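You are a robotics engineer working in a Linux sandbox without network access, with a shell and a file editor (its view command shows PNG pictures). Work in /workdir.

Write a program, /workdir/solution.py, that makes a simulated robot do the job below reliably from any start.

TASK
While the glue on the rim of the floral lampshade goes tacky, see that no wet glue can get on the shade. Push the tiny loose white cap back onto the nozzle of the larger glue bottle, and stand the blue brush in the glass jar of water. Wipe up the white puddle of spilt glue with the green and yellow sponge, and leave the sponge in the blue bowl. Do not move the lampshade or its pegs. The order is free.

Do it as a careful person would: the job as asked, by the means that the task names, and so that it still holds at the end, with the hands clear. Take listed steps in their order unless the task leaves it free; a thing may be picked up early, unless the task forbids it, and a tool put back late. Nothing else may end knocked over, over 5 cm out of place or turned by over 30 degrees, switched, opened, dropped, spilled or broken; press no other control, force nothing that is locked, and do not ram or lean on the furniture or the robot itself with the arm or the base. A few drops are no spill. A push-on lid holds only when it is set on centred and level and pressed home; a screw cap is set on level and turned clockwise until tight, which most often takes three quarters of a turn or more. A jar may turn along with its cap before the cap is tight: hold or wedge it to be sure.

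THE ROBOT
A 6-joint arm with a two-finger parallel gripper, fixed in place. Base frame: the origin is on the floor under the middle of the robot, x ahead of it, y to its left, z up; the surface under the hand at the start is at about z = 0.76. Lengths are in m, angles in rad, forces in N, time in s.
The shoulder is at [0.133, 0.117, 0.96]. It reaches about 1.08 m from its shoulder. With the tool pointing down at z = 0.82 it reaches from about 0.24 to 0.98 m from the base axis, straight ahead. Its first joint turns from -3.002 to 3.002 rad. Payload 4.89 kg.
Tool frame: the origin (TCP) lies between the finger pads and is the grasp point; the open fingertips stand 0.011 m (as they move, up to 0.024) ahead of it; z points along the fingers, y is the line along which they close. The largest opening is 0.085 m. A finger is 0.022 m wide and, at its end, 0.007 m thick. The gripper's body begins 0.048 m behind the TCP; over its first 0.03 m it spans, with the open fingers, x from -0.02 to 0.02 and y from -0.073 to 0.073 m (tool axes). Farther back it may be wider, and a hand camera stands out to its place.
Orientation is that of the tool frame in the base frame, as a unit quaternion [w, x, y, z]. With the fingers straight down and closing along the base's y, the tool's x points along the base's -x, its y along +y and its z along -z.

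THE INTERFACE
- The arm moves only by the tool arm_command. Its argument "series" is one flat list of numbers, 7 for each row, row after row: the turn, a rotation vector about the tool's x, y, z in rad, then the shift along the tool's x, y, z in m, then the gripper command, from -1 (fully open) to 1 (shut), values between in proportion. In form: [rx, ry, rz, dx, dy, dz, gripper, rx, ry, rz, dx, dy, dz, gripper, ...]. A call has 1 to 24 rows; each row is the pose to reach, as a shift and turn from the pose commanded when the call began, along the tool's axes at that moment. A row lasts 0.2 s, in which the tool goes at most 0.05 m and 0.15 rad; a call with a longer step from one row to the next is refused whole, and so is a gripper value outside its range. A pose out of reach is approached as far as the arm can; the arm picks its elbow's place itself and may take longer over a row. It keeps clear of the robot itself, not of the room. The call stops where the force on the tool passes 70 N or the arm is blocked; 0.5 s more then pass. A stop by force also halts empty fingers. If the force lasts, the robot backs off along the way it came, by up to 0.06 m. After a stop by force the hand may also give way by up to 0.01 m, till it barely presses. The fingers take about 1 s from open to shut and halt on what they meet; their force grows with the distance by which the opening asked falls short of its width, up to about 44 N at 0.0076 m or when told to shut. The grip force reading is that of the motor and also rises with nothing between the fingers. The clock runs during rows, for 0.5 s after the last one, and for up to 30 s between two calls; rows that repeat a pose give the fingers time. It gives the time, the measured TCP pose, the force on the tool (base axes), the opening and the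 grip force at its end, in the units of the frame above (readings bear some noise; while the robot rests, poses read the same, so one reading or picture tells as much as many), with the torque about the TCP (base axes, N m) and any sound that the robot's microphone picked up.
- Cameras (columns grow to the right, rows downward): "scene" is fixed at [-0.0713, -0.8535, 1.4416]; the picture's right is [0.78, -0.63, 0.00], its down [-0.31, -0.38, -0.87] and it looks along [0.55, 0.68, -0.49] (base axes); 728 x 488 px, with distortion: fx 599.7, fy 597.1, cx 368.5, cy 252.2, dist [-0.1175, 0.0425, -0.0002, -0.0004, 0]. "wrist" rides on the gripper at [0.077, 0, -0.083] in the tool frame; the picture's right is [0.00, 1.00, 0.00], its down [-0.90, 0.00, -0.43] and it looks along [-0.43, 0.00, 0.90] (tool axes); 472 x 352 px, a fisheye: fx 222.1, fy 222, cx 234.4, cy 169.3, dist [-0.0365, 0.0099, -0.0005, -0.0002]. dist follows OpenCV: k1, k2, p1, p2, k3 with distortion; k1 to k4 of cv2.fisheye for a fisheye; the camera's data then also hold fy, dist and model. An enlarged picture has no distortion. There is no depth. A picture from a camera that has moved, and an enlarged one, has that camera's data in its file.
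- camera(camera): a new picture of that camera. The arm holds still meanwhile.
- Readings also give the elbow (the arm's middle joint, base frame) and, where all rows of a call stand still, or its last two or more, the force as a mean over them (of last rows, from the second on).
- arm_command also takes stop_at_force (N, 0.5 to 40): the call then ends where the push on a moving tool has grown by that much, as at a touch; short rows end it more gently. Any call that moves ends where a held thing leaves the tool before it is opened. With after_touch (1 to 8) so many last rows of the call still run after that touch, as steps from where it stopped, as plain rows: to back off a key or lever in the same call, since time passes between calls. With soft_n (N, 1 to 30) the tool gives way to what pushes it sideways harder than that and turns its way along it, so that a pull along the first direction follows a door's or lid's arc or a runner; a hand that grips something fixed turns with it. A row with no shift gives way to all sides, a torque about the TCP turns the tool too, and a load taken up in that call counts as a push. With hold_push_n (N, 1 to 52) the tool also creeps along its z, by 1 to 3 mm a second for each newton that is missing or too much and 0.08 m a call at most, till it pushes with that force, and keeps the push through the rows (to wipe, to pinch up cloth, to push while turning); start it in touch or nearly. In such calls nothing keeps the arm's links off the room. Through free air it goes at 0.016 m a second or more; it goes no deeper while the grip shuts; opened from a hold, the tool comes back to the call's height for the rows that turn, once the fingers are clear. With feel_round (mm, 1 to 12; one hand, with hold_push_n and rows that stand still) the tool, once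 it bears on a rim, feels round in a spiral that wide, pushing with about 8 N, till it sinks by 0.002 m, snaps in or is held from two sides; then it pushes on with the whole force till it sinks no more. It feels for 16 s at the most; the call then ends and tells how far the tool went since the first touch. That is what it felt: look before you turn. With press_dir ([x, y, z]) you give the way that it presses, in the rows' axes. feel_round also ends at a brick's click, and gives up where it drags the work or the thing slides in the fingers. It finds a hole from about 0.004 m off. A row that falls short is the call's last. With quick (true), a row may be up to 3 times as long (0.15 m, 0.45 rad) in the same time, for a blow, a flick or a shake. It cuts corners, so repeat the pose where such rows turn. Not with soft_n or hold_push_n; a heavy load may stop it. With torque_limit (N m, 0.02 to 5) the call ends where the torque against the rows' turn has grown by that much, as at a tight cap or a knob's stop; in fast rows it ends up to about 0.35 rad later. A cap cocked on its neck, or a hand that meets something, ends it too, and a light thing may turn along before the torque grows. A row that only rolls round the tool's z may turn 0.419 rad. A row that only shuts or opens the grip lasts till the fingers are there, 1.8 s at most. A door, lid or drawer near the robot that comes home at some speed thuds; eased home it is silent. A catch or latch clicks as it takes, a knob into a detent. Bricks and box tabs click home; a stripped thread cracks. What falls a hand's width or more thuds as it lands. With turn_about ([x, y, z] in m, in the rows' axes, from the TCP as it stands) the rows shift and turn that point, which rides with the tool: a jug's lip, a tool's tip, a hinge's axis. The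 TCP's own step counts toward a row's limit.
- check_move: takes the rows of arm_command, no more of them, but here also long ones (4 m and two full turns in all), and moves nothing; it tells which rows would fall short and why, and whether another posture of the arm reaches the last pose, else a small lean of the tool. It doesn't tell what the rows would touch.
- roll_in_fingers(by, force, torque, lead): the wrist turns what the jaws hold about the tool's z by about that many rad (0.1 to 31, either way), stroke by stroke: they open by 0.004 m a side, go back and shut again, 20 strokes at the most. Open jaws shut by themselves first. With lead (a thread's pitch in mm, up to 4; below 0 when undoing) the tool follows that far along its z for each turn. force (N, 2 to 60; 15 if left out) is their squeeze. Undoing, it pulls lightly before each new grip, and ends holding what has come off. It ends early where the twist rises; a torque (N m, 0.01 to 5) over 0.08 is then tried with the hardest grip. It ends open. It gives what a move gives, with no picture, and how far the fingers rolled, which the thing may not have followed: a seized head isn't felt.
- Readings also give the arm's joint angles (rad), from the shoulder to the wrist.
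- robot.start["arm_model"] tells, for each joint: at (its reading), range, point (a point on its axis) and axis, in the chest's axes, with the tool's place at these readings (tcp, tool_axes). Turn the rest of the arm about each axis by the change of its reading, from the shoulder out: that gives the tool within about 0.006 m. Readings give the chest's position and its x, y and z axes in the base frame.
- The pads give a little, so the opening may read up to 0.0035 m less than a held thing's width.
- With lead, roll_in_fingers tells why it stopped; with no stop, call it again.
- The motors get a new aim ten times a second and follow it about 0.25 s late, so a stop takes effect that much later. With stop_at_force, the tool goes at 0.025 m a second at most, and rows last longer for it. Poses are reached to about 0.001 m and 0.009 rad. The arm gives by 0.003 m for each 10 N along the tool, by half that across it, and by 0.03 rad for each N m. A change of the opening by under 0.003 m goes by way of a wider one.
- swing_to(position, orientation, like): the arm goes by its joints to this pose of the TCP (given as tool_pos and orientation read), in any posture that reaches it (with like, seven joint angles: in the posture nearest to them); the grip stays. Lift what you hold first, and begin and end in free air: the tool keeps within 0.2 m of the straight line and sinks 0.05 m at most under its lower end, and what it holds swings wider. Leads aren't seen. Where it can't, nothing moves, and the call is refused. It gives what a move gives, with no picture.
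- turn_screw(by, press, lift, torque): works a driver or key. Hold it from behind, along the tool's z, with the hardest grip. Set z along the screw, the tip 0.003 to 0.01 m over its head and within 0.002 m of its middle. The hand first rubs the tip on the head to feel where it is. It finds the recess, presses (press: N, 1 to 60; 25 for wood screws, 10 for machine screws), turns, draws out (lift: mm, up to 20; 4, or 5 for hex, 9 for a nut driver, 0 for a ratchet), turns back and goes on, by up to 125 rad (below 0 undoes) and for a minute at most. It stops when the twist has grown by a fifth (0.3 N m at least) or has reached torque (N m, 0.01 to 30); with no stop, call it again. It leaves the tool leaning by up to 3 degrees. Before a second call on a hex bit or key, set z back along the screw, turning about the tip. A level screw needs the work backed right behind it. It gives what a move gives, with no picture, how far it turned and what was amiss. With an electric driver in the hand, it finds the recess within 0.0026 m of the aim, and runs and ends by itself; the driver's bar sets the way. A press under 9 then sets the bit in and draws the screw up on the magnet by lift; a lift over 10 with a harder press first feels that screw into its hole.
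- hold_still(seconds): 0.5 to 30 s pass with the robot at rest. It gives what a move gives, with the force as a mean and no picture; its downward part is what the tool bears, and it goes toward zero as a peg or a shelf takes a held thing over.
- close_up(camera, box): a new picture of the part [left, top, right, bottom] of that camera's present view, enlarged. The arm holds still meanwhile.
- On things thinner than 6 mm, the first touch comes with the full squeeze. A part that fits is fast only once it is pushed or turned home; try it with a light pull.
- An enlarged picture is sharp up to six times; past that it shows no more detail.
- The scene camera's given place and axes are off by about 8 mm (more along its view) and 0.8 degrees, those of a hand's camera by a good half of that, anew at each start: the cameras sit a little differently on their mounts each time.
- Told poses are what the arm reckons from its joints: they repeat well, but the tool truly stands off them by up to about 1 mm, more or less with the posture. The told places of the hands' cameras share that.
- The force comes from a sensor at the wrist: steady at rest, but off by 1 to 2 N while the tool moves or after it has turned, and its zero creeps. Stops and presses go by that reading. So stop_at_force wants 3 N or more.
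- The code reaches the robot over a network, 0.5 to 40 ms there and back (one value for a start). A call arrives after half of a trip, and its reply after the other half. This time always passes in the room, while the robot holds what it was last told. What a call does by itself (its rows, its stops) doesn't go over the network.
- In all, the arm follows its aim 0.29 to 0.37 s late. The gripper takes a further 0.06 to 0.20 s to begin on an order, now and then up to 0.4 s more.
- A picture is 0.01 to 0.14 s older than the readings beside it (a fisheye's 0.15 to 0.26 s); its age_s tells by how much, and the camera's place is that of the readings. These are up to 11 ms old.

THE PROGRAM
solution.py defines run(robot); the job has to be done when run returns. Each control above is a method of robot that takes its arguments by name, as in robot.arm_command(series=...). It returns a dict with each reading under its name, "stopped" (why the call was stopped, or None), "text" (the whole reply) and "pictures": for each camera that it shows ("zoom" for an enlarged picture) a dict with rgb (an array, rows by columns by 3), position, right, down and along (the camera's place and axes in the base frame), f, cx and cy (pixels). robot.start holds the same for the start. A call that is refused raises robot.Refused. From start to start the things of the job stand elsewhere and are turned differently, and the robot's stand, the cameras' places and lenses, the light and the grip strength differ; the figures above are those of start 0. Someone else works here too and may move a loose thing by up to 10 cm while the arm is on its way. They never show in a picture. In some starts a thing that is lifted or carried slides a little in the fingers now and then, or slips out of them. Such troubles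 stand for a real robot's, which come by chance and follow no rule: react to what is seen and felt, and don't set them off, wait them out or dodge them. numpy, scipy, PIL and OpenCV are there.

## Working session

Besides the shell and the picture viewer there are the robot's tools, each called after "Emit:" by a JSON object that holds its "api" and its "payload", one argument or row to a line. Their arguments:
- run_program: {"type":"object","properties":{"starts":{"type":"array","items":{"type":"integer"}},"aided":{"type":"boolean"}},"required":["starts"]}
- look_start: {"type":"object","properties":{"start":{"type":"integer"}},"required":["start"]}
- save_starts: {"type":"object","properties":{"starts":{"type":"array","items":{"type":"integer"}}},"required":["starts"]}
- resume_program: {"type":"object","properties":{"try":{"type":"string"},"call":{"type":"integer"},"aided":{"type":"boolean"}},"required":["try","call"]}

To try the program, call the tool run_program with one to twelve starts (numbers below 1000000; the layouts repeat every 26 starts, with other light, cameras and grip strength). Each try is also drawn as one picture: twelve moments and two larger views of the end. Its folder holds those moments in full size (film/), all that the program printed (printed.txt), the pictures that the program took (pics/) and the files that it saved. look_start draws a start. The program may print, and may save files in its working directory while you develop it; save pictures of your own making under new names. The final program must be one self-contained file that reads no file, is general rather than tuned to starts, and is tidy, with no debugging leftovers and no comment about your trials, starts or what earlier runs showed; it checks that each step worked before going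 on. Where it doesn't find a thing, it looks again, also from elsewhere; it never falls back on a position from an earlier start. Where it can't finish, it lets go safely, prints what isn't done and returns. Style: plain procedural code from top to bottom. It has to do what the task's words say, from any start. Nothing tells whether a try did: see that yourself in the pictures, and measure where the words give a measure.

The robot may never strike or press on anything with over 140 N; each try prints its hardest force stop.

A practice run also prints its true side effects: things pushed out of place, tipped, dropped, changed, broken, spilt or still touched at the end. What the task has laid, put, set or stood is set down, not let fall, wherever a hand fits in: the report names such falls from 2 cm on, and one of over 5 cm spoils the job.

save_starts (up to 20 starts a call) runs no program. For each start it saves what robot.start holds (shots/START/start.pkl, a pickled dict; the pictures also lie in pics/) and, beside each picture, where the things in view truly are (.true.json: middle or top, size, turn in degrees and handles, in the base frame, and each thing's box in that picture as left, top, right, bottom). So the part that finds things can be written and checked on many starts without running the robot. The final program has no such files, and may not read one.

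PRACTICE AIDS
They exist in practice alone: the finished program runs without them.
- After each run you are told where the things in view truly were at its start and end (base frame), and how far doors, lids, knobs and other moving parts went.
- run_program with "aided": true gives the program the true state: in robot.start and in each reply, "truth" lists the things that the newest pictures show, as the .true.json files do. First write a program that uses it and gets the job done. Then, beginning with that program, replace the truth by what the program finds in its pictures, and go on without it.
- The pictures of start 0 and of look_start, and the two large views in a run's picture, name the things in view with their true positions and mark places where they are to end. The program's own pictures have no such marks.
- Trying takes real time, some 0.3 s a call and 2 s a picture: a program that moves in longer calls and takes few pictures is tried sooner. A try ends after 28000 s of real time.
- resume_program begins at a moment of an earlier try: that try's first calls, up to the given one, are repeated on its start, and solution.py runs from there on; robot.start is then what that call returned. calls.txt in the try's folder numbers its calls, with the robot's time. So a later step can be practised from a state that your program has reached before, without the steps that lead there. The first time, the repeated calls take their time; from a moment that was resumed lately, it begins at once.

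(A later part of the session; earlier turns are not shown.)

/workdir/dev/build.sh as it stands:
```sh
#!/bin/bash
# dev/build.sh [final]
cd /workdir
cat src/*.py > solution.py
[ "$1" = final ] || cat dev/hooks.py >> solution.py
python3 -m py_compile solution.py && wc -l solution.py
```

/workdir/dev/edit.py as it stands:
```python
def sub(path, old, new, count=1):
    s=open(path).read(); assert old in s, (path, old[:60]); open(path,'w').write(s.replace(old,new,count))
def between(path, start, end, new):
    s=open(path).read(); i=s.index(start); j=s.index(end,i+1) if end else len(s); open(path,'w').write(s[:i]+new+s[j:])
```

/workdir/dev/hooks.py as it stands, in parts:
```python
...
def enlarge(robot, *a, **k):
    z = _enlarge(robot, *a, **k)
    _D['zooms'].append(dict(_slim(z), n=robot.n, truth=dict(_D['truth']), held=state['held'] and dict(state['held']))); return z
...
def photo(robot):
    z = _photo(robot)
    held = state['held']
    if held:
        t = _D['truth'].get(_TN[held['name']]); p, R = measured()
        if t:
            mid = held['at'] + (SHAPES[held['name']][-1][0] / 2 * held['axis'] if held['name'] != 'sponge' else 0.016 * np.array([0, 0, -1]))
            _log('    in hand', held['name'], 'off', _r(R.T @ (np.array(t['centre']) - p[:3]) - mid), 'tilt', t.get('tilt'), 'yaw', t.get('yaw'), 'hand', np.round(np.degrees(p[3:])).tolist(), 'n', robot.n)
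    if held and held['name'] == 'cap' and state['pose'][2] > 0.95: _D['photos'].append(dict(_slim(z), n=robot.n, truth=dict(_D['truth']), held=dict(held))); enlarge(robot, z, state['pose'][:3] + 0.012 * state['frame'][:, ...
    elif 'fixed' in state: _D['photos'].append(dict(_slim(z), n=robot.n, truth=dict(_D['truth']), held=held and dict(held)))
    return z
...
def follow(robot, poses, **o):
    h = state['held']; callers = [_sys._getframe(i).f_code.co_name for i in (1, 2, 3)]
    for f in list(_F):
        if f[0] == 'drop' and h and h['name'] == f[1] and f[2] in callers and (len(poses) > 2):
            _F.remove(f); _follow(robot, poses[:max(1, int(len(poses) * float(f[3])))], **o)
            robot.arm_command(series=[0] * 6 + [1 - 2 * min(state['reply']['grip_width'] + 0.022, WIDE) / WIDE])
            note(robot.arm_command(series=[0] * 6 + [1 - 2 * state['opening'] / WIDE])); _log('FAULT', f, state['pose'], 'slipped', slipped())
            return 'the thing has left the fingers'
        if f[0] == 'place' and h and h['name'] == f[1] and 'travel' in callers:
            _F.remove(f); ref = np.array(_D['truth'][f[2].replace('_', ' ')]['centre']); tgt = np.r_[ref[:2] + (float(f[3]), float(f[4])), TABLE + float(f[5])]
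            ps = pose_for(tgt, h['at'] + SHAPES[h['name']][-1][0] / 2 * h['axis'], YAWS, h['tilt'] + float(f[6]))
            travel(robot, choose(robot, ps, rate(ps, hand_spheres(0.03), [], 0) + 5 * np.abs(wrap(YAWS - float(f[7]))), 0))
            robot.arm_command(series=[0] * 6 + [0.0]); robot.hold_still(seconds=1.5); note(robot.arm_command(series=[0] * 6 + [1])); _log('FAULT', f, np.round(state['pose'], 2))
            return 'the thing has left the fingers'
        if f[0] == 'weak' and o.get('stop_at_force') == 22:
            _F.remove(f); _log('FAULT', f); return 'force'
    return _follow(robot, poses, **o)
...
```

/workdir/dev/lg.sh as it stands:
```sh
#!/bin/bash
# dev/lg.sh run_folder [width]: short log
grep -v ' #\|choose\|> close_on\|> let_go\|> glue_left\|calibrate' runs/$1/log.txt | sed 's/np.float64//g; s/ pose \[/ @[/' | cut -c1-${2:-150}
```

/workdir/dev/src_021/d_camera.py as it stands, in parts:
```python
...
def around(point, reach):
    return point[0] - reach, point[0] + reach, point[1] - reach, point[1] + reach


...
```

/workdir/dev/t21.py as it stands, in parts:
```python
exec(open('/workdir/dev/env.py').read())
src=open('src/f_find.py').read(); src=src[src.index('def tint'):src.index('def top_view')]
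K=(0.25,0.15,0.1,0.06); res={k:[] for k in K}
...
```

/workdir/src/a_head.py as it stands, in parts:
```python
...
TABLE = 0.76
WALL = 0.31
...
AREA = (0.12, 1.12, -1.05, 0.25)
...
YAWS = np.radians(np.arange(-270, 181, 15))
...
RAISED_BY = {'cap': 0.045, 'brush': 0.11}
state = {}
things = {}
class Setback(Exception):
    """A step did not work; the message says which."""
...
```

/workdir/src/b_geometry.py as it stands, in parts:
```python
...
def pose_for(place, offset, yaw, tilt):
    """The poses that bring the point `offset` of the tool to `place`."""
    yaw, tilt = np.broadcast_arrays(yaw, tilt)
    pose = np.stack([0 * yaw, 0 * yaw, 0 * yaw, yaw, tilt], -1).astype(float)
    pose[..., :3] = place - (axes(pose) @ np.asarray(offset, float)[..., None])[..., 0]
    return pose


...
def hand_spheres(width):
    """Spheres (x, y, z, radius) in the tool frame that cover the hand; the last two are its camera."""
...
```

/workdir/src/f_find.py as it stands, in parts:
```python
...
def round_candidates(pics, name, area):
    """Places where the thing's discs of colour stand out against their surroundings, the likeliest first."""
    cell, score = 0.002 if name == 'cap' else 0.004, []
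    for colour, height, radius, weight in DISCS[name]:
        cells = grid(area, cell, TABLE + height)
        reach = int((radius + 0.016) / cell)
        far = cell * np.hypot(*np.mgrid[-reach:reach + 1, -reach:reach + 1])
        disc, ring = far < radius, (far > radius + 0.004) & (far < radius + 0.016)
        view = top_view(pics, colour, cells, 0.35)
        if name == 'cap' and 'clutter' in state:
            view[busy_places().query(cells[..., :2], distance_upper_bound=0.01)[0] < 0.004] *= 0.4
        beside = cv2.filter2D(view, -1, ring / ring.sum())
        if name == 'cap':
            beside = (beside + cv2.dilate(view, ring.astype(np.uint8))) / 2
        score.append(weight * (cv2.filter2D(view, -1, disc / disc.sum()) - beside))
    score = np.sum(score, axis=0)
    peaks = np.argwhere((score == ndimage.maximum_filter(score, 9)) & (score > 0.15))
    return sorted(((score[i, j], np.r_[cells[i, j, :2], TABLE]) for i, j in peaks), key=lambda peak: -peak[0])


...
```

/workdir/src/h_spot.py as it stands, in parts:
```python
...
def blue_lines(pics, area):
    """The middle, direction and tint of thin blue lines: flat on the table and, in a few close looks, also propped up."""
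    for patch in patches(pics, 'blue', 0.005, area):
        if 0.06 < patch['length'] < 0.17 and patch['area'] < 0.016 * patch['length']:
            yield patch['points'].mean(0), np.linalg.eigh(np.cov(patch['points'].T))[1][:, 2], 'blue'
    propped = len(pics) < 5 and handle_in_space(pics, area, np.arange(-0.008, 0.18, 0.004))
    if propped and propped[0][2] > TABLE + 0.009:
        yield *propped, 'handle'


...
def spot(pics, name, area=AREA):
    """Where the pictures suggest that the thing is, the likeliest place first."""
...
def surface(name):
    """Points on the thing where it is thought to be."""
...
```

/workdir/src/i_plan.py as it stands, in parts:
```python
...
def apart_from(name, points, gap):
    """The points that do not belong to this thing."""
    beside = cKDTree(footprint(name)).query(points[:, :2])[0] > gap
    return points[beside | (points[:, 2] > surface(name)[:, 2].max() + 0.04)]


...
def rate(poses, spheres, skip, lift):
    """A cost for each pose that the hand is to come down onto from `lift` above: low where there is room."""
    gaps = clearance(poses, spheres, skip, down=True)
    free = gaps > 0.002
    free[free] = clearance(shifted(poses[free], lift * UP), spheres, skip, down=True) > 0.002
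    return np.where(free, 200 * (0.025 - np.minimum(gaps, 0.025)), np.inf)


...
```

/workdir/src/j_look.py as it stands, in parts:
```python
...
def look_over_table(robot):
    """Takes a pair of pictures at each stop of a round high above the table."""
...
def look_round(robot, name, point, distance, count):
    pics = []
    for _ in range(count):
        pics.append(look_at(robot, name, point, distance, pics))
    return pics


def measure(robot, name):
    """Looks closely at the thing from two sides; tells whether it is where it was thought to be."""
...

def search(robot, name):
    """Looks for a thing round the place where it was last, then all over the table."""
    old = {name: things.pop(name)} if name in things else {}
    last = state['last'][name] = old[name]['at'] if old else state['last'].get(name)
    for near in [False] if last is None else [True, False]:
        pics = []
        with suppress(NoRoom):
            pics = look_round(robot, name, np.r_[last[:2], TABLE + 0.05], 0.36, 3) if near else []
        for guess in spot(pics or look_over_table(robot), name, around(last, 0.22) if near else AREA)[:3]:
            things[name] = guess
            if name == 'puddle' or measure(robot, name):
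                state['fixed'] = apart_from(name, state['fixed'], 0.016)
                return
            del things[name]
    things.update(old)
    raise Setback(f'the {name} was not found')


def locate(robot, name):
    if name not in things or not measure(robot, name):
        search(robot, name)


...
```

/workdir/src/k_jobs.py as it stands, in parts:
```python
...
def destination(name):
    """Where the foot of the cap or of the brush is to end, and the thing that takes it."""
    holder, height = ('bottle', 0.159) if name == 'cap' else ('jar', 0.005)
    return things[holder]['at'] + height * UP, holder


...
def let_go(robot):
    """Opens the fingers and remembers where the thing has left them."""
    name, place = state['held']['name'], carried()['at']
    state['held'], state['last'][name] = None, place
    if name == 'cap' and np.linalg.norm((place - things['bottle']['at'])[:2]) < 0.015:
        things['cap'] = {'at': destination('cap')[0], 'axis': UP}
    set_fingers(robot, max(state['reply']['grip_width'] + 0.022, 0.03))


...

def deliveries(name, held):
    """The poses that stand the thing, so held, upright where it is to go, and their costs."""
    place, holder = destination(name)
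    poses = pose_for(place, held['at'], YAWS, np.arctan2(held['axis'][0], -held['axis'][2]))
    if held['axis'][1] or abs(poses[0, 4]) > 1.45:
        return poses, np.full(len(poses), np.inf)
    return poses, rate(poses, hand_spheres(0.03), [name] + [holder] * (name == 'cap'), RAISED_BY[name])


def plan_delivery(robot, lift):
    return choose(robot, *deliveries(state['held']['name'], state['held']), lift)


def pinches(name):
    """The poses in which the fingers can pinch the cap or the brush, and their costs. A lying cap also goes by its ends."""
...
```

```bash
cd /workdir; python3 - <<'E'
import sys; sys.path.insert(0,'dev')
from edit import *
sub('src/f_find.py',"        if name == 'cap' and 'clutter' in state:\n","        if name == 'cap' and area != AREA:\n")
sub('src/f_find.py',"< 0.004] *= 0.4\n","< 0.004] = 0\n")
sub('src/f_find.py','''    """Places where the thing's discs of colour stand out against their surroundings, the likeliest first."""''',
'''    """Places where the thing's discs of colour stand out against their surroundings, the likeliest first.

    In a close search for the cap, whatever is known to be something else does not count.
    """''')
sub('src/h_spot.py',"propped = len(pics) < 5 and","propped = area != AREA and")
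sub('src/h_spot.py',"flat on the table and, in a few close looks, also propped up","flat on the table and, in a close search, also propped up")
between('src/j_look.py',"def search(","def locate(",'''def search(robot, name):
    """Looks for a thing round the place where it was last, then all over the table."""
    if name in things:
        state['last'][name] = surface(name).mean(0)
    old, last = things.pop(name, None), state['last'].get(name)
    for area in [AREA] if last is None else [around(last, 0.22), AREA]:
        pics = []
        with suppress(NoRoom):
            pics = look_over_table(robot) if area == AREA else look_round(robot, name, np.r_[last[:2], TABLE + 0.05], 0.36, 3)
        for guess in spot(pics, name, area)[:3] if pics else ():
            things[name] = guess
            if name == 'puddle' or measure(robot, name):
                state['fixed'] = apart_from(name, state['fixed'], 0.016)
                return
            del things[name]
    if old:
        things[name] = old
    raise Setback(f'the {name} was not found')


''')
sub('src/k_jobs.py',"""    state['held'], state['last'][name] = None, place
""","""    state['held'], state['last'][name] = None, state['pose'][:3]
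""")
E
dev/build.sh; S=skip,wipe_puddle,leave_sponge; sed -i 's/and (len(poses) > 2)/and (len(poses) > 2 or f[2] == "pinch")/' dev/hooks.py; dev/build.sh;  python3 dev/faults.py 12:$S,stand_brush:place,cap,brush_jar,0.047,0.01,0.035,0,0 14:$S,cap_bottle:place,brush,double-sided_tape_roll,-0.01,0,0.06,0,0 11:$S,cap_bottle:place,brush,water_bowl,0,0,0.085,0,0 23:$S,cap_bottle:drop,brush,pinch,0.9 24:$S,cap_bottle:drop,brush,travel,0.3; dev/lg.sh 027_start15 150 | grep -v "> confirm" | sed -n '10,40p'
```

```text
1441 solution.py
1441 solution.py
 136.8 refine brush 1 False [0.02] err [28.9, -72.9, 1.0] @[0.46, -0.19, 0.86, 0.35, 0.7] cpu 0.4
 136.8 > measure brush
 145.5 refine brush 2 False [0.02] err [28.9, -72.9, 1.0] @[0.38, -0.2, 0.91, -1.57, -0.35] cpu 0.3
 145.5 > search brush
 163.7 > measure brush
 177.3 refine brush 2 True [0.93 0.87] err [0.7, 0.4, 1.0] @[0.35, -0.12, 0.91, -1.31, -0.35] cpu 0.7
 184.2 refine brush 1 True [0.9] err [0.9, 1.0, 1.0] @[0.4, -0.14, 0.86, 0.02, 0.7] cpu 0.4
 194.3 refine brush 1 True [0.85] err [-0.1, 0.9, 1.0] @[0.4, -0.14, 0.79, 0.02, 0.7] cpu 0.4
 205.2 FAULT ['place', 'brush', 'brush_jar', '0', '0', '0.125', '0', '0'] [ 0.6  -0.31  0.91  0.26  0.7 ]
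 205.2 !! Setback: a move ended early: the thing has left the fingers
 205.2 > recover
 209.1 > stand_brush
 209.1 > brush_in_jar
 226.2 < brush_in_jar (np.False_, False) cpu 0.5
 227.5 > search brush
 243.0 > measure brush
 254.9 refine brush 2 True [0.89 0.82] err [-0.2, -2.0, -0.7] @[0.56, -0.31, 1.0, -1.83, -0.35] cpu 0.8
 262.4 refine brush 1 True [0.89] err [-0.0, -0.4, -0.6] @[0.63, -0.3, 0.94, 0.26, 0.52] cpu 0.4
 270.7 refine brush 1 True [0.87] err [-1.8, -0.9, -0.5] @[0.63, -0.3, 0.87, 0.27, 0.52] cpu 0.3
 280.1     in hand brush off [-2.6, 0.2, -0.9] tilt 91 yaw 108.0 hand [105.0, -61.0] n 218
 280.1 refine jar 1 False [0.] err [1.3, 0.9] @[0.57, -0.34, 1.04, 1.83, -1.07] cpu 0.3
 280.1 > measure jar
 284.5     in hand brush off [-2.4, 0.1, -0.6] tilt 50 yaw -75.0 hand [105.0, -20.0] n 223
 289.4     in hand brush off [-1.4, 0.1, -1.2] tilt 70 yaw 180.0 hand [-0.0, -40.0] n 228
 289.4 refine jar 2 True [0.67 0.73] err [-0.2, -0.1] @[0.49, -0.32, 0.98, 0.0, -0.7] cpu 0.7
 295.9     in hand brush off [-2.2, 0.3, -1.3] tilt 91 yaw 100.0 hand [105.0, -61.0] n 233
 306.5     in hand brush off [-1.2, -0.2, -1.0] tilt 91 yaw 100.0 hand [105.0, -61.0] n 239
 306.5 refine jar 1 True [0.72] err [-1.3, -0.8] @[0.56, -0.34, 0.93, 1.83, -1.07] cpu 0.3
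 308.0     MOVED glue brush [0.552, -0.298, 0.853] -> [0.552, -0.301, 0.846] yaw -73.0 tilt 59 call 241 arm_command
 310.0 > brush_in_jar
 327.1 < brush_in_jar (np.True_, 'err [0.2, -1.5, -1.4]') cpu 2.5
```

Emit:
{"api": "run_program", "payload": {
  "starts": [12,14,11,23,24],
  "aided": true
}}

```text
start 12: the program ran to its end; ended at 227 s after 187 calls; force stops 0; side effects: sponge was laid on the spill, not wiped over it; picture: runs/028_start12/film.png
truly, at the start (base frame, m): glue nozzle middle [0.759, -0.31, 0.919], turned -130.0 degrees; glue brush middle [0.309, -0.513, 0.764], turned 76.0 degrees; brush jar middle [0.535, -0.344, 0.805], turned 172.0 degrees; sponge middle [0.712, -0.558, 0.776]; water bowl middle [0.392, -0.746, 0.783], turned -17.0 degrees
truly, at the end (base frame, m): glue nozzle middle [0.758, -0.309, 0.919], turned -130.0 degrees; glue brush middle [0.309, -0.513, 0.764], turned 76.0 degrees; brush jar middle [0.535, -0.344, 0.805], turned 172.0 degrees; sponge middle [0.712, -0.558, 0.776]; water bowl middle [0.392, -0.746, 0.783], turned -17.0 degrees; nozzle cap middle [0.758, -0.309, 0.934], turned -150.0 degrees; large glue bottle middle [0.758, -0.309, 0.834], turned -130.0 degrees; tucking tool middle [0.636, -0.381, 0.765], turned -65.0 degrees; double-sided tape roll middle [0.65, -0.18, 0.766], turned -90.0 degrees; clothes peg middle [0.757, -0.639, 0.91], turned 17.0 degrees; kit box lid middle [0.922, -0.389, 0.914], turned to 0.0 degrees (shut 0.0, open 170.0)
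truly, parts that move: kit box lid turns from 0 (shut) to 170 (open) degrees: 0 at the start, 0 to 0 on the way, 0 at the end; peg lever turns from 0 (shut) to 15 (open) degrees: 7.3 at the start, 7.3 to 7.3 on the way, 7.3 at the end; peg lever turns from 0 (shut) to 15 (open) degrees: 7.3 at the start, 7.3 to 7.3 on the way, 7.3 at the end; peg lever turns from 0 (shut) to 15 (open) degrees: 7.3 at the start, 7.3 to 7.3 on the way, 7.3 at the end; peg lever turns from 0 (shut) to 15 (open) degrees: 7.3 at the start, 7.3 to 7.3 on the way, 7.3 at the end; peg lever turns from 0 (shut) to 15 (open) degrees: -0 at the start, -0 to -0 on the way, -0 at the end; lamp switch turns from -11 (shut) to 11 (open) degrees: -11 at the start, -11 to -11 on the way, -11 at the end; peg lever turns from 0 (shut) to 15 (open) degrees: 7.3 at the start, 7.3 to 7.3 on the way, 7.3 at the end
Setback: a move ended early: the thing has left the fingers
All done.

start 14: the program ran to its end; ended at 259 s after 202 calls; force stops 0; side effects: sponge was laid on the spill, not wiped over it; picture: runs/028_start14/film.png
truly, at the start (base frame, m): glue nozzle middle [0.745, -0.338, 0.919], turned 18.0 degrees; glue brush middle [0.349, -0.361, 0.764], turned -49.0 degrees; brush jar middle [0.56, -0.27, 0.805], turned -90.0 degrees; sponge middle [0.558, -0.496, 0.776]; water bowl middle [0.352, -0.64, 0.783], turned 10.0 degrees; light bulb middle [0.865, 0.1, 1.087], turned -90.0 degrees; shade ring middle [0.865, 0.1, 1.03], turned -90.0 degrees; lining panel middle [0.635, 0.0, 0.76], turned -86.0 degrees; double-sided tape roll middle [0.65, -0.18, 0.766], turned -90.0 degrees; swing tag middle [0.61, 0.19, 0.76], turned -10.0 degrees; lamp switch middle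 [0.815, 0.1, 0.796], turned to -11.0 degrees (shut -11.0, open 11.0)
truly, at the end (base frame, m): glue nozzle middle [0.745, -0.338, 0.919], turned 18.0 degrees; glue brush middle [0.567, -0.289, 0.846], turned 106.0 degrees; brush jar middle [0.56, -0.27, 0.805], turned -90.0 degrees; sponge middle [0.558, -0.496, 0.776]; water bowl middle [0.352, -0.64, 0.783], turned 10.0 degrees; large glue bottle middle [0.745, -0.338, 0.834], turned 18.0 degrees; tucking tool middle [0.636, -0.381, 0.765], turned -65.0 degrees; nozzle cap middle [0.7, -0.45, 0.774], turned -90.0 degrees; double-sided tape roll middle [0.65, -0.18, 0.766], turned -90.0 degrees; clothes peg middle [0.757, -0.639, 0.91], turned 17.0 degrees; kit box lid middle [0.922, -0.389, 0.914], turned to 0.0 degrees (shut 0.0, open 170.0)
truly, parts that move: lamp switch turns from -11 (shut) to 11 (open) degrees: -11 at the start, -11 to -11 on the way, -11 at the end; kit box lid turns from 0 (shut) to 170 (open) degrees: 0 at the start, 0 to 0 on the way, 0 at the end; peg lever turns from 0 (shut) to 15 (open) degrees: 7.3 at the start, 7.3 to 7.3 on the way, 7.3 at the end; peg lever turns from 0 (shut) to 15 (open) degrees: 7.3 at the start, 7.3 to 7.3 on the way, 7.3 at the end; peg lever turns from 0 (shut) to 15 (open) degrees: 7.3 at the start, 7.3 to 7.3 on the way, 7.3 at the end; peg lever turns from 0 (shut) to 15 (open) degrees: -0 at the start, -0 to -0 on the way, -0 at the end; peg lever turns from 0 (shut) to 15 (open) degrees: -0 at the start, -0 to -0 on the way, -0 at the end; peg lever turns from 0 (shut) to 15 (open) degrees: 7.3 at the start, 7.3 to 7.3 on the way, 7.3 at the end
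Setback: a move ended early: the thing has left the fingers
All done.

start 11: the program ran to its end; ended at 419 s after 327 calls; force stops 0; side effects: sponge was laid on the spill, not wiped over it; picture: runs/028_start11/film.png
truly, at the start (base frame, m): glue nozzle middle [0.674, -0.331, 0.919], turned 95.0 degrees; glue brush middle [0.288, -0.423, 0.764], turned -96.0 degrees; brush jar middle [0.56, -0.32, 0.805], turned -90.0 degrees; sponge middle [0.538, -0.551, 0.776]; water bowl middle [0.441, -0.771, 0.783], turned 136.0 degrees; tucking tool middle [0.636, -0.431, 0.765], turned -65.0 degrees; large glue bottle middle [0.674, -0.331, 0.834], turned 95.0 degrees
truly, at the end (base frame, m): glue nozzle middle [0.674, -0.331, 0.919], turned 95.0 degrees; glue brush middle [0.56, -0.32, 0.858], turned -22.0 degrees; brush jar middle [0.56, -0.32, 0.805], turned -90.0 degrees; sponge middle [0.538, -0.551, 0.776]; water bowl middle [0.441, -0.771, 0.783], turned 136.0 degrees; large glue bottle middle [0.674, -0.331, 0.834], turned 95.0 degrees; tucking tool middle [0.636, -0.431, 0.765], turned -65.0 degrees; double-sided tape roll middle [0.65, -0.23, 0.766], turned -90.0 degrees; nozzle cap middle [0.7, -0.5, 0.774], turned -90.0 degrees
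truly, parts that move: peg lever turns from 0 (shut) to 15 (open) degrees: 7.3 at the start, 7.3 to 7.3 on the way, 7.3 at the end; peg lever turns from 0 (shut) to 15 (open) degrees: 7.3 at the start, 7.3 to 7.3 on the way, 7.3 at the end; peg lever turns from 0 (shut) to 15 (open) degrees: 7.3 at the start, 7.3 to 7.3 on the way, 7.3 at the end; kit box lid turns from 0 (shut) to 170 (open) degrees: 0 at the start, 0 to 0 on the way, 0 at the end; peg lever turns from 0 (shut) to 15 (open) degrees: 7.3 at the start, 7.3 to 7.3 on the way, 7.3 at the end; lamp switch turns from -11 (shut) to 11 (open) degrees: -11 at the start, -11 to -11 on the way, -11 at the end; peg lever turns from 0 (shut) to 15 (open) degrees: -0 at the start, -0 to -0 on the way, -0 at the end; peg lever turns from 0 (shut) to 15 (open) degrees: -0 at the start, -0 to -0 on the way, -0 at the end
Setback: the brush is not where it was
Setback: a move ended early: the thing has left the fingers
Setback: the jar is not where it was
Setback: the jar is not where it was
All done.

start 23: the program ran to its end; ended at 231 s after 186 calls; force stops 0; side effects: sponge was laid on the spill, not wiped over it; picture: runs/028_start23/film.png
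truly, at the start (base frame, m): glue nozzle middle [0.791, -0.431, 0.919], turned 74.0 degrees; glue brush middle [0.383, -0.207, 0.764], turned 66.0 degrees; brush jar middle [0.59, -0.314, 0.805], turned 31.0 degrees; sponge middle [0.62, -0.53, 0.776]; water bowl middle [0.425, -0.582, 0.783], turned 124.0 degrees
truly, at the end (base frame, m): glue nozzle middle [0.791, -0.431, 0.919], turned 74.0 degrees; glue brush middle [0.596, -0.295, 0.846], turned -107.0 degrees; brush jar middle [0.59, -0.314, 0.805], turned 31.0 degrees; sponge middle [0.62, -0.53, 0.776]; water bowl middle [0.425, -0.582, 0.783], turned 124.0 degrees; large glue bottle middle [0.791, -0.431, 0.834], turned 74.0 degrees; tucking tool middle [0.686, -0.432, 0.765], turned -65.0 degrees; double-sided tape roll middle [0.7, -0.23, 0.766], turned -90.0 degrees
truly, parts that move: peg lever turns from 0 (shut) to 15 (open) degrees: 7.3 at the start, 7.3 to 7.3 on the way, 7.3 at the end; kit box lid turns from 0 (shut) to 170 (open) degrees: 0 at the start, 0 to 0 on the way, 0 at the end; peg lever turns from 0 (shut) to 15 (open) degrees: 7.3 at the start, 7.3 to 7.3 on the way, 7.3 at the end; peg lever turns from 0 (shut) to 15 (open) degrees: 7.3 at the start, 7.3 to 7.3 on the way, 7.3 at the end; peg lever turns from 0 (shut) to 15 (open) degrees: 7.3 at the start, 7.3 to 7.3 on the way, 7.3 at the end; lamp switch turns from -11 (shut) to 11 (open) degrees: -11 at the start, -11 to -11 on the way, -11 at the end
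Setback: a move ended early: the thing has left the fingers
All done.

start 24: the program ran to its end; ended at 243 s after 191 calls; force stops 0; side effects: sponge was laid on the spill, not wiped over it; picture: runs/028_start24/film.png
truly, at the start (base frame, m): glue nozzle middle [0.616, -0.559, 0.919], turned -10.0 degrees; glue brush middle [0.306, -0.235, 0.764], turned -81.0 degrees; brush jar middle [0.503, -0.303, 0.805], turned -91.0 degrees; sponge middle [0.52, -0.53, 0.776]; water bowl middle [0.337, -0.791, 0.783], turned -134.0 degrees
truly, at the end (base frame, m): glue nozzle middle [0.616, -0.559, 0.919], turned -10.0 degrees; glue brush middle [0.5, -0.298, 0.858], turned -131.0 degrees; brush jar middle [0.503, -0.303, 0.805], turned -91.0 degrees; sponge middle [0.52, -0.53, 0.776]; water bowl middle [0.337, -0.791, 0.783], turned -134.0 degrees; tucking tool middle [0.586, -0.431, 0.765], turned -65.0 degrees; double-sided tape roll middle [0.6, -0.23, 0.766], turned -90.0 degrees; large glue bottle middle [0.616, -0.559, 0.834], turned -10.0 degrees; kit box lid middle [0.872, -0.439, 0.914], turned to 0.0 degrees (shut 0.0, open 170.0); lampshade kit box middle [0.887, -0.42, 0.914], turned -52.0 degrees; nozzle cap middle [0.65, -0.5, 0.774], turned -90.0 degrees
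truly, parts that move: kit box lid turns from 0 (shut) to 170 (open) degrees: 0 at the start, 0 to 0 on the way, 0 at the end; lamp switch turns from -11 (shut) to 11 (open) degrees: -11 at the start, -11 to -11 on the way, -11 at the end; peg lever turns from 0 (shut) to 15 (open) degrees: 7.3 at the start, 7.3 to 7.3 on the way, 7.3 at the end; peg lever turns from 0 (shut) to 15 (open) degrees: 7.3 at the start, 7.3 to 7.3 on the way, 7.3 at the end; peg lever turns from 0 (shut) to 15 (open) degrees: 7.3 at the start, 7.3 to 7.3 on the way, 7.3 at the end; peg lever turns from 0 (shut) to 15 (open) degrees: 7.3 at the start, 7.3 to 7.3 on the way, 7.3 at the end; peg lever turns from 0 (shut) to 15 (open) degrees: 7.3 at the start, 7.3 to 7.3 on the way, 7.3 at the end
Setback: a move ended early: the thing has left the fingers
All done.
```

```bash
cd /workdir; cp -r src dev/src_028; dev/lg.sh 028_start11 150 | grep -v "> confirm" | sed -n '20,70p'; grep -h "refine jar" runs/0{19,20,21,23,27,28}_start*/log.txt | sed 's/np.float64//g' | awk '{print $4,$5,$6,$7,$(NF-5),$(NF-4),$(NF-3),$(NF-2)}' | sort | awk '$2=="False" || $3 ~ /\[0.[0-4]/' | head -30
```

```text
 184.2 > search brush
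 198.8 > measure brush
 209.5 refine brush 2 True [0.71 0.77 0.66] err [-0.3, 0.1, 1.5] @[0.44, -0.75, 0.96, -1.31, -0.35] cpu 1.4
 216.7 refine brush 1 True [0.74] err [-1.9, -3.4, 1.5] @[0.47, -0.75, 0.9, -2.62, -0.17] cpu 0.4
 225.6 refine brush 1 True [0.73] err [-3.6, -3.9, 1.5] @[0.47, -0.76, 0.83, -2.61, -0.17] cpu 0.3
 234.6     in hand brush off [4.7, 0.1, 0.6] tilt 90 yaw -87.0 hand [-120.0, 80.0] n 189
 234.6 refine jar 1 False [0.] err [-0.2, 1.0] @[0.55, -0.34, 1.0, -2.09, 1.4] cpu 0.3
 234.6 > measure jar
 240.3     in hand brush off [5.1, -0.2, 0.6] tilt 10 yaw -120.0 hand [-120.0, -20.0] n 194
 245.1     in hand brush off [4.9, -0.4, 0.9] tilt 11 yaw -15.0 hand [-15.0, -20.0] n 199
 245.1 refine jar 2 True [0.64 0.73] err [0.2, 0.8] @[0.54, -0.31, 0.99, -0.26, -0.35] cpu 0.6
 251.2     in hand brush off [4.3, -0.2, 0.7] tilt 89 yaw -73.0 hand [-75.0, 80.0] n 204
 262.1     in hand brush off [4.2, 0.1, 0.8] tilt 89 yaw -74.0 hand [-75.0, 80.0] n 210
 262.1 refine jar 1 False [0.] err [0.2, 0.8] @[0.56, -0.34, 0.89, -1.31, 1.4] cpu 0.2
 262.1 !! Setback: the jar is not where it was
 262.1 > recover
 265.6 > stand_brush
 268.8     in hand brush off [4.7, -0.1, 1.0] tilt 90 yaw -112.0 hand [-120.0, 80.0] n 216
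 268.8 refine jar 1 False [0.] err [0.2, 0.8] @[0.55, -0.34, 1.0, -2.09, 1.4] cpu 0.3
 268.8 > measure jar
 274.4     in hand brush off [4.6, -0.8, 0.3] tilt 11 yaw -120.0 hand [-120.0, -20.0] n 221
 279.3     in hand brush off [4.8, 0.4, 1.1] tilt 11 yaw -15.0 hand [-15.0, -20.0] n 226
 279.3 refine jar 2 True [0.63 0.73] err [0.2, 0.6] @[0.54, -0.31, 0.99, -0.26, -0.35] cpu 0.7
 286.2     in hand brush off [4.7, -0.6, 0.9] tilt 90 yaw -102.0 hand [-120.0, 80.0] n 231
 296.9     in hand brush off [4.4, -0.0, 1.6] tilt 90 yaw -103.0 hand [-120.0, 80.0] n 237
 296.9 refine jar 1 False [0.] err [0.2, 0.6] @[0.55, -0.34, 0.89, -2.09, 1.4] cpu 0.2
 296.9 !! Setback: the jar is not where it was
 296.9 > recover
 300.5 > set_aside
 306.3 > set_down
 313.1 > stand_brush
 313.1 > brush_in_jar
 325.5 < brush_in_jar (False, False) cpu 0.5
 326.7 > search brush
 342.3 > measure brush
 353.9 refine brush 2 True [0.87 0.85] err [-0.1, -2.6, 1.0] @[0.42, -0.14, 0.91, -1.05, -0.35] cpu 0.7
 362.6 refine brush 1 True [0.87] err [-1.9, -1.4, 1.0] @[0.43, -0.11, 0.86, 1.57, 0.7] cpu 0.4
 372.7 refine brush 1 True [0.86] err [-1.7, -1.8, 1.0] @[0.42, -0.11, 0.79, 1.57, 0.7] cpu 0.4
 383.3     in hand brush off [-2.4, -0.7, 0.3] tilt 90 yaw -118.0 hand [-15.0, -50.0] n 300
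 383.3 refine jar 1 True [0.73] err [-0.4, 1.1] @[0.54, -0.31, 1.01, -0.26, -0.87] cpu 0.3
 385.6     in hand brush off [-2.5, -0.4, -0.0] tilt 90 yaw -119.0 hand [-15.0, -50.0] n 305
 396.2     in hand brush off [-1.5, -0.4, 0.1] tilt 90 yaw -134.0 hand [-15.0, -50.0] n 311
 396.2 refine jar 1 True [0.8] err [0.4, 1.0] @[0.54, -0.31, 0.9, -0.26, -0.87] cpu 0.3
 399.6 > brush_in_jar
 411.4 < brush_in_jar (np.True_, 'err [-1.5, -0.5, -0.6]') cpu 0.6
 418.8 !! All done.
1 False [0.19] err -0.22, 1.01, -1.83, -0.87]
1 False [0.] err -0.25, 1.0, -2.36, -1.22]
1 False [0.] err -0.26, 1.0, -0.52, -1.22]
1 False [0.] err -0.27, 1.04, -0.26, -1.23]
1 False [0.] err -0.3, 1.0, 1.05, -1.4]
1 False [0.] err -0.32, 1.0, 1.05, -1.4]
1 False [0.] err -0.34, 0.89, -1.31, 1.4]
1 False [0.] err -0.34, 0.89, -2.09, 1.4]
1 False [0.] err -0.34, 1.0, -2.09, 1.4]
1 False [0.] err -0.34, 1.0, -2.09, 1.4]
1 False [0.] err -0.34, 1.04, 1.83, -1.07]
2 False [0.1 0.08] -0.24, 0.99, 0.0, -0.35]
```

```bash
cd /workdir; python3 - <<'E'
import sys; sys.path.insert(0,'dev')
from edit import *
between('src/k_jobs.py',"def deliveries","def plan_delivery",'''def deliveries(name, held):
    """The poses that stand the thing, so held, upright where it is to go, and their costs.

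    With its camera raised the hand would hide the place.
    """
    place, holder = destination(name)
    tilt = np.arctan2(held['axis'][0], -held['axis'][2])
    poses = pose_for(place, held['at'], YAWS, tilt)
    if held['axis'][1] or abs(tilt) > 1.45:
        return poses, np.full(len(poses), np.inf)
    return poses, 10 * max(tilt, 0) + rate(poses, hand_spheres(0.03), [name] + [holder] * (name == 'cap'), RAISED_BY[name])


''')
sub('dev/hooks.py',"; enlarge(robot, z, state['pose'][:3] + 0.012 * state['frame'][:, 2], 0.025)","")
E
dev/build.sh
```

```text
1445 solution.py
```

Emit:
{"api": "run_program", "payload": {
  "starts": [209,212,213,214,218,230,232,233]
}}

```text
start 209: the program ran to its end; ended at 502 s after 368 calls; force stops 0; side effects: none; picture: runs/029_start209/film.png
truly, at the start (base frame, m): glue nozzle middle [0.851, -0.166, 0.919], turned -106.0 degrees; glue brush middle [0.323, -0.152, 0.764], turned 49.0 degrees; brush jar middle [0.729, -0.282, 0.805], turned -92.0 degrees; sponge middle [0.57, -0.48, 0.776]; water bowl middle [0.415, -0.51, 0.783], turned -75.0 degrees; light bulb middle [0.865, 0.1, 1.087], turned -90.0 degrees; shade ring middle [0.865, 0.1, 1.03], turned -90.0 degrees; lining panel middle [0.635, 0.0, 0.76], turned -86.0 degrees; double-sided tape roll middle [0.65, -0.18, 0.766], turned -90.0 degrees; large glue bottle middle [0.851, -0.166, 0.834], turned -106.0 degrees
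truly, at the end (base frame, m): glue nozzle middle [0.851, -0.166, 0.919], turned -106.0 degrees; glue brush middle [0.728, -0.303, 0.846], turned 88.0 degrees; brush jar middle [0.729, -0.282, 0.805], turned -92.0 degrees; sponge middle [0.416, -0.509, 0.79]; water bowl middle [0.415, -0.51, 0.783], turned -75.0 degrees; tucking tool middle [0.636, -0.382, 0.765], turned -65.0 degrees; nozzle cap middle [0.851, -0.166, 0.934], turned -75.0 degrees; double-sided tape roll middle [0.65, -0.18, 0.766], turned -90.0 degrees; clothes peg middle [0.757, -0.639, 0.91], turned 17.0 degrees
truly, parts that move: kit box lid turns from 0 (shut) to 170 (open) degrees: 0 at the start, 0 to 0 on the way, 0 at the end; peg lever turns from 0 (shut) to 15 (open) degrees: 7.3 at the start, 7.3 to 7.3 on the way, 7.3 at the end; peg lever turns from 0 (shut) to 15 (open) degrees: 7.3 at the start, 7.3 to 7.3 on the way, 7.3 at the end; peg lever turns from 0 (shut) to 15 (open) degrees: 7.3 at the start, 7.3 to 7.3 on the way, 7.3 at the end; peg lever turns from 0 (shut) to 15 (open) degrees: -0 at the start, -0 to -0 on the way, -0 at the end; peg lever turns from 0 (shut) to 15 (open) degrees: 7.3 at the start, 7.3 to 7.3 on the way, 7.3 at the end; lamp switch turns from -11 (shut) to 11 (open) degrees: -11 at the start, -11 to -11 on the way, -11 at the end; peg lever turns from 0 (shut) to 15 (open) degrees: -0 at the start, -0 to -0 on the way, -0 at the end
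Setback: a move ended early: the pose is out of reach
Setback: a move ended early: the thing has left the fingers
Setback: a move ended early: the thing has left the fingers
All done.

start 212: the program ran to its end; ended at 416 s after 321 calls; force stops 0; side effects: none; picture: runs/029_start212/film.png
truly, at the start (base frame, m): glue nozzle middle [0.747, -0.562, 0.919], turned 96.0 degrees; glue brush middle [0.487, -0.179, 0.764], turned 105.0 degrees; brush jar middle [0.535, -0.331, 0.805], turned 70.0 degrees; sponge middle [0.57, -0.53, 0.776]; water bowl middle [0.45, -0.837, 0.783], turned -20.0 degrees; double-sided tape roll middle [0.65, -0.23, 0.766], turned -90.0 degrees
truly, at the end (base frame, m): glue nozzle middle [0.747, -0.561, 0.919], turned 96.0 degrees; glue brush middle [0.525, -0.349, 0.846], turned 60.0 degrees; brush jar middle [0.535, -0.331, 0.805], turned 70.0 degrees; sponge middle [0.452, -0.839, 0.79]; water bowl middle [0.45, -0.837, 0.783], turned -20.0 degrees; nozzle cap middle [0.747, -0.561, 0.934], turned -90.0 degrees; tucking tool middle [0.636, -0.431, 0.765], turned -65.0 degrees; double-sided tape roll middle [0.65, -0.23, 0.766], turned -90.0 degrees
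truly, parts that move: peg lever turns from 0 (shut) to 15 (open) degrees: 7.3 at the start, 7.3 to 7.3 on the way, 7.3 at the end; peg lever turns from 0 (shut) to 15 (open) degrees: 7.3 at the start, 7.3 to 7.3 on the way, 7.3 at the end; kit box lid turns from 0 (shut) to 170 (open) degrees: 0 at the start, 0 to 0 on the way, 0 at the end; peg lever turns from 0 (shut) to 15 (open) degrees: 7.3 at the start, 7.3 to 7.3 on the way, 7.3 at the end; lamp switch turns from -11 (shut) to 11 (open) degrees: -11 at the start, -11 to -11 on the way, -11 at the end; peg lever turns from 0 (shut) to 15 (open) degrees: -0 at the start, -0 to -0 on the way, -0 at the end; peg lever turns from 0 (shut) to 15 (open) degrees: -0 at the start, -0 to -0 on the way, -0 at the end; peg lever turns from 0 (shut) to 15 (open) degrees: -0 at the start, -0 to -0 on the way, -0 at the end
Setback: a move ended early: the thing has left the fingers
Setback: the brush has slid in the fingers
All done.

start 213: the program ran to its end; ended at 317 s after 230 calls; force stops 0; side effects: none; picture: runs/029_start213/film.png
truly, at the start (base frame, m): glue nozzle middle [0.888, -0.113, 0.919], turned -172.0 degrees; glue brush middle [0.409, -0.289, 0.764], turned -71.0 degrees; brush jar middle [0.589, -0.207, 0.805], turned -39.0 degrees; sponge middle [0.62, -0.43, 0.776]; water bowl middle [0.487, -0.593, 0.783], turned 59.0 degrees; light bulb middle [0.915, 0.15, 1.087], turned -90.0 degrees; shade ring middle [0.915, 0.15, 1.03], turned -90.0 degrees; lining panel middle [0.685, 0.05, 0.76], turned -86.0 degrees; double-sided tape roll middle [0.7, -0.13, 0.766], turned -90.0 degrees
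truly, at the end (base frame, m): glue nozzle middle [0.888, -0.113, 0.919], turned -172.0 degrees; glue brush middle [0.595, -0.23, 0.854], turned 105.0 degrees; brush jar middle [0.589, -0.207, 0.805], turned -39.0 degrees; sponge middle [0.486, -0.594, 0.79]; water bowl middle [0.487, -0.593, 0.783], turned 58.0 degrees; tucking tool middle [0.686, -0.331, 0.765], turned -65.0 degrees; clothes peg middle [0.807, -0.589, 0.91], turned 17.0 degrees; peg lever middle [0.812, -0.594, 0.907], turned to 7.3 degrees (shut 0.0, open 15.0)
truly, parts that move: peg lever turns from 0 (shut) to 15 (open) degrees: 7.3 at the start, 7.3 to 7.3 on the way, 7.3 at the end; peg lever turns from 0 (shut) to 15 (open) degrees: 7.3 at the start, 7.3 to 7.3 on the way, 7.3 at the end; peg lever turns from 0 (shut) to 15 (open) degrees: 7.3 at the start, 7.3 to 7.3 on the way, 7.3 at the end; peg lever turns from 0 (shut) to 15 (open) degrees: -0 at the start, -0 to -0 on the way, -0 at the end; peg lever turns from 0 (shut) to 15 (open) degrees: -0 at the start, -0 to -0 on the way, -0 at the end; kit box lid turns from 0 (shut) to 170 (open) degrees: 0 at the start, 0 to 0 on the way, 0 at the end; peg lever turns from 0 (shut) to 15 (open) degrees: 7.3 at the start, 7.3 to 7.3 on the way, 7.3 at the end; lamp switch turns from -11 (shut) to 11 (open) degrees: -11 at the start, -11 to -11 on the way, -11 at the end
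All done.

start 214: the program ran to its end; ended at 316 s after 229 calls; force stops 0; side effects: none; picture: runs/029_start214/film.png
truly, at the start (base frame, m): glue nozzle middle [0.817, -0.227, 0.919], turned 90.0 degrees; glue brush middle [0.359, -0.258, 0.764], turned 82.0 degrees; brush jar middle [0.492, -0.26, 0.805], turned -99.0 degrees; sponge middle [0.52, -0.53, 0.776]; water bowl middle [0.357, -0.536, 0.783], turned 115.0 degrees
truly, at the end (base frame, m): glue nozzle middle [0.817, -0.228, 0.919], turned 90.0 degrees; glue brush middle [0.499, -0.237, 0.854], turned -105.0 degrees; brush jar middle [0.492, -0.26, 0.805], turned -99.0 degrees; sponge middle [0.357, -0.537, 0.79]; water bowl middle [0.357, -0.536, 0.783], turned 115.0 degrees; nozzle cap middle [0.817, -0.228, 0.934], turned -93.0 degrees; tucking tool middle [0.586, -0.431, 0.765], turned -65.0 degrees; double-sided tape roll middle [0.6, -0.23, 0.766], turned -90.0 degrees; kit box lid middle [0.872, -0.439, 0.914], turned to 0.0 degrees (shut 0.0, open 170.0); lampshade kit box middle [0.887, -0.42, 0.914], turned -52.0 degrees; large glue bottle middle [0.817, -0.228, 0.834], turned 90.0 degrees
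truly, parts that move: kit box lid turns from 0 (shut) to 170 (open) degrees: 0 at the start, 0 to 0 on the way, 0 at the end; lamp switch turns from -11 (shut) to 11 (open) degrees: -11 at the start, -11 to -11 on the way, -11 at the end; peg lever turns from 0 (shut) to 15 (open) degrees: 7.3 at the start, 7.3 to 7.3 on the way, 7.3 at the end; peg lever turns from 0 (shut) to 15 (open) degrees: 7.3 at the start, 7.3 to 7.3 on the way, 7.3 at the end; peg lever turns from 0 (shut) to 15 (open) degrees: 7.3 at the start, 7.3 to 7.3 on the way, 7.3 at the end; peg lever turns from 0 (shut) to 15 (open) degrees: 7.3 at the start, 7.3 to 7.3 on the way, 7.3 at the end; peg lever turns from 0 (shut) to 15 (open) degrees: 7.3 at the start, 7.3 to 7.3 on the way, 7.3 at the end; peg lever turns from 0 (shut) to 15 (open) degrees: -0 at the start, -0 to -0 on the way, -0 at the end
All done.

start 218: the program ran to its end; ended at 303 s after 231 calls; force stops 0; side effects: none; picture: runs/029_start218/film.png
truly, at the start (base frame, m): glue nozzle middle [0.699, -0.55, 0.919], turned 90.0 degrees; glue brush middle [0.357, -0.174, 0.764], turned 176.0 degrees; brush jar middle [0.546, -0.283, 0.805], turned -101.0 degrees; sponge middle [0.57, -0.53, 0.776]; water bowl middle [0.344, -0.764, 0.783], turned 41.0 degrees
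truly, at the end (base frame, m): glue nozzle middle [0.699, -0.551, 0.919], turned 90.0 degrees; glue brush middle [0.567, -0.282, 0.846], turned -177.0 degrees; brush jar middle [0.546, -0.283, 0.805], turned -101.0 degrees; sponge middle [0.344, -0.765, 0.79]; water bowl middle [0.344, -0.764, 0.783], turned 41.0 degrees; nozzle cap middle [0.699, -0.551, 0.934], turned -90.0 degrees; tucking tool middle [0.636, -0.432, 0.765], turned -65.0 degrees; double-sided tape roll middle [0.65, -0.23, 0.766], turned -90.0 degrees; large glue bottle middle [0.699, -0.551, 0.834], turned 90.0 degrees
truly, parts that move: peg lever turns from 0 (shut) to 15 (open) degrees: 7.3 at the start, 7.3 to 7.3 on the way, 7.3 at the end; peg lever turns from 0 (shut) to 15 (open) degrees: 7.3 at the start, 7.3 to 7.3 on the way, 7.3 at the end; peg lever turns from 0 (shut) to 15 (open) degrees: 7.3 at the start, 7.3 to 7.3 on the way, 7.3 at the end; kit box lid turns from 0 (shut) to 170 (open) degrees: 0 at the start, 0 to 0 on the way, 0 at the end; peg lever turns from 0 (shut) to 15 (open) degrees: 7.3 at the start, 7.3 to 7.3 on the way, 7.3 at the end; lamp switch turns from -11 (shut) to 11 (open) degrees: -11 at the start, -11 to -11 on the way, -11 at the end; peg lever turns from 0 (shut) to 15 (open) degrees: -0 at the start, -0 to -0 on the way, -0 at the end; peg lever turns from 0 (shut) to 15 (open) degrees: -0 at the start, -0 to -0 on the way, -0 at the end
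All done.

start 230: the program ran to its end; ended at 323 s after 232 calls; force stops 0; side effects: none; picture: runs/029_start230/film.png
truly, at the start (base frame, m): glue nozzle middle [0.722, -0.51, 0.919], turned -159.0 degrees; glue brush middle [0.428, -0.144, 0.764], turned -159.0 degrees; brush jar middle [0.56, -0.27, 0.805], turned -90.0 degrees; sponge middle [0.57, -0.48, 0.776]; water bowl middle [0.43, -0.63, 0.783], turned 51.0 degrees
truly, at the end (base frame, m): glue nozzle middle [0.722, -0.51, 0.919], turned -159.0 degrees; glue brush middle [0.58, -0.266, 0.846], turned -161.0 degrees; brush jar middle [0.56, -0.27, 0.805], turned -90.0 degrees; sponge middle [0.431, -0.631, 0.79]; water bowl middle [0.43, -0.63, 0.783], turned 51.0 degrees; nozzle cap middle [0.722, -0.51, 0.934], turned -91.0 degrees; tucking tool middle [0.636, -0.382, 0.765], turned -65.0 degrees; large glue bottle middle [0.722, -0.51, 0.834], turned -159.0 degrees; double-sided tape roll middle [0.65, -0.18, 0.766], turned -90.0 degrees; clothes peg middle [0.757, -0.639, 0.91], turned 17.0 degrees; kit box lid middle [0.922, -0.389, 0.914], turned to 0.0 degrees (shut 0.0, open 170.0)
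truly, parts that move: kit box lid turns from 0 (shut) to 170 (open) degrees: 0 at the start, 0 to 0 on the way, 0 at the end; peg lever turns from 0 (shut) to 15 (open) degrees: 7.3 at the start, 7.3 to 7.3 on the way, 7.3 at the end; peg lever turns from 0 (shut) to 15 (open) degrees: 7.3 at the start, 7.3 to 7.3 on the way, 7.3 at the end; peg lever turns from 0 (shut) to 15 (open) degrees: -0 at the start, -0 to -0 on the way, -0 at the end; peg lever turns from 0 (shut) to 15 (open) degrees: 7.3 at the start, 7.3 to 7.3 on the way, 7.3 at the end; peg lever turns from 0 (shut) to 15 (open) degrees: 7.3 at the start, 7.3 to 7.3 on the way, 7.3 at the end; lamp switch turns from -11 (shut) to 11 (open) degrees: -11 at the start, -11 to -11 on the way, -11 at the end; peg lever turns from 0 (shut) to 15 (open) degrees: -0 at the start, -0 to -0 on the way, -0 at the end
All done.

start 232: the program ran to its end; ended at 326 s after 242 calls; force stops 0; side effects: none; picture: runs/029_start232/film.png
truly, at the start (base frame, m): glue nozzle middle [0.616, -0.559, 0.919], turned -10.0 degrees; glue brush middle [0.306, -0.235, 0.764], turned -81.0 degrees; brush jar middle [0.503, -0.303, 0.805], turned -91.0 degrees; sponge middle [0.52, -0.53, 0.776]; water bowl middle [0.337, -0.791, 0.783], turned -134.0 degrees
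truly, at the end (base frame, m): glue nozzle middle [0.617, -0.56, 0.919], turned -10.0 degrees; glue brush middle [0.488, -0.317, 0.846], turned 46.0 degrees; brush jar middle [0.503, -0.303, 0.805], turned -91.0 degrees; sponge middle [0.338, -0.792, 0.79]; water bowl middle [0.337, -0.791, 0.783], turned -134.0 degrees; nozzle cap middle [0.617, -0.56, 0.934], turned -92.0 degrees; double-sided tape roll middle [0.6, -0.23, 0.766], turned -90.0 degrees; tucking tool middle [0.586, -0.431, 0.765], turned -65.0 degrees; large glue bottle middle [0.617, -0.56, 0.834], turned -10.0 degrees; kit box lid middle [0.872, -0.439, 0.914], turned to 0.0 degrees (shut 0.0, open 170.0); lampshade kit box middle [0.887, -0.42, 0.914], turned -52.0 degrees
truly, parts that move: kit box lid turns from 0 (shut) to 170 (open) degrees: 0 at the start, 0 to 0 on the way, 0 at the end; lamp switch turns from -11 (shut) to 11 (open) degrees: -11 at the start, -11 to -11 on the way, -11 at the end; peg lever turns from 0 (shut) to 15 (open) degrees: 7.3 at the start, 7.3 to 7.3 on the way, 7.3 at the end; peg lever turns from 0 (shut) to 15 (open) degrees: 7.3 at the start, 7.3 to 7.3 on the way, 7.3 at the end; peg lever turns from 0 (shut) to 15 (open) degrees: 7.3 at the start, 7.3 to 7.3 on the way, 7.3 at the end; peg lever turns from 0 (shut) to 15 (open) degrees: 7.3 at the start, 7.3 to 7.3 on the way, 7.3 at the end; peg lever turns from 0 (shut) to 15 (open) degrees: -0 at the start, -0 to -0 on the way, -0 at the end; peg lever turns from 0 (shut) to 15 (open) degrees: -0 at the start, -0 to -0 on the way, -0 at the end
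All done.

start 233: the program ran to its end; ended at 323 s after 231 calls; force stops 0; side effects: none; picture: runs/029_start233/film.png
truly, at the start (base frame, m): glue nozzle middle [0.799, -0.528, 0.919], turned 4.0 degrees; glue brush middle [0.356, -0.291, 0.764], turned -106.0 degrees; brush jar middle [0.61, -0.32, 0.805], turned -90.0 degrees; sponge middle [0.622, -0.543, 0.776]; water bowl middle [0.376, -0.535, 0.783], turned -2.0 degrees
truly, at the end (base frame, m): glue nozzle middle [0.8, -0.528, 0.919], turned 4.0 degrees; glue brush middle [0.609, -0.323, 0.858], turned 75.0 degrees; brush jar middle [0.61, -0.32, 0.805], turned -90.0 degrees; sponge middle [0.376, -0.536, 0.79]; water bowl middle [0.376, -0.535, 0.783], turned -3.0 degrees; nozzle cap middle [0.8, -0.528, 0.934], turned -89.0 degrees; tucking tool middle [0.686, -0.431, 0.765], turned -65.0 degrees; double-sided tape roll middle [0.7, -0.23, 0.766], turned -90.0 degrees
truly, parts that move: peg lever turns from 0 (shut) to 15 (open) degrees: 7.3 at the start, 7.3 to 7.3 on the way, 7.3 at the end; peg lever turns from 0 (shut) to 15 (open) degrees: 7.3 at the start, 7.3 to 7.3 on the way, 7.3 at the end; peg lever turns from 0 (shut) to 15 (open) degrees: 7.3 at the start, 7.3 to 7.3 on the way, 7.3 at the end; peg lever turns from 0 (shut) to 15 (open) degrees: 7.3 at the start, 7.3 to 7.3 on the way, 7.3 at the end; kit box lid turns from 0 (shut) to 170 (open) degrees: 0 at the start, 0 to 0 on the way, 0 at the end; peg lever turns from 0 (shut) to 15 (open) degrees: 7.3 at the start, -0 to 7.3 on the way, 7.3 at the end; lamp switch turns from -11 (shut) to 11 (open) degrees: -11 at the start, -11 to -11 on the way, -11 at the end; peg lever turns from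 0 (shut) to 15 (open) degrees: -0 at the start, -0 to -0 on the way, -0 at the end
All done.
```

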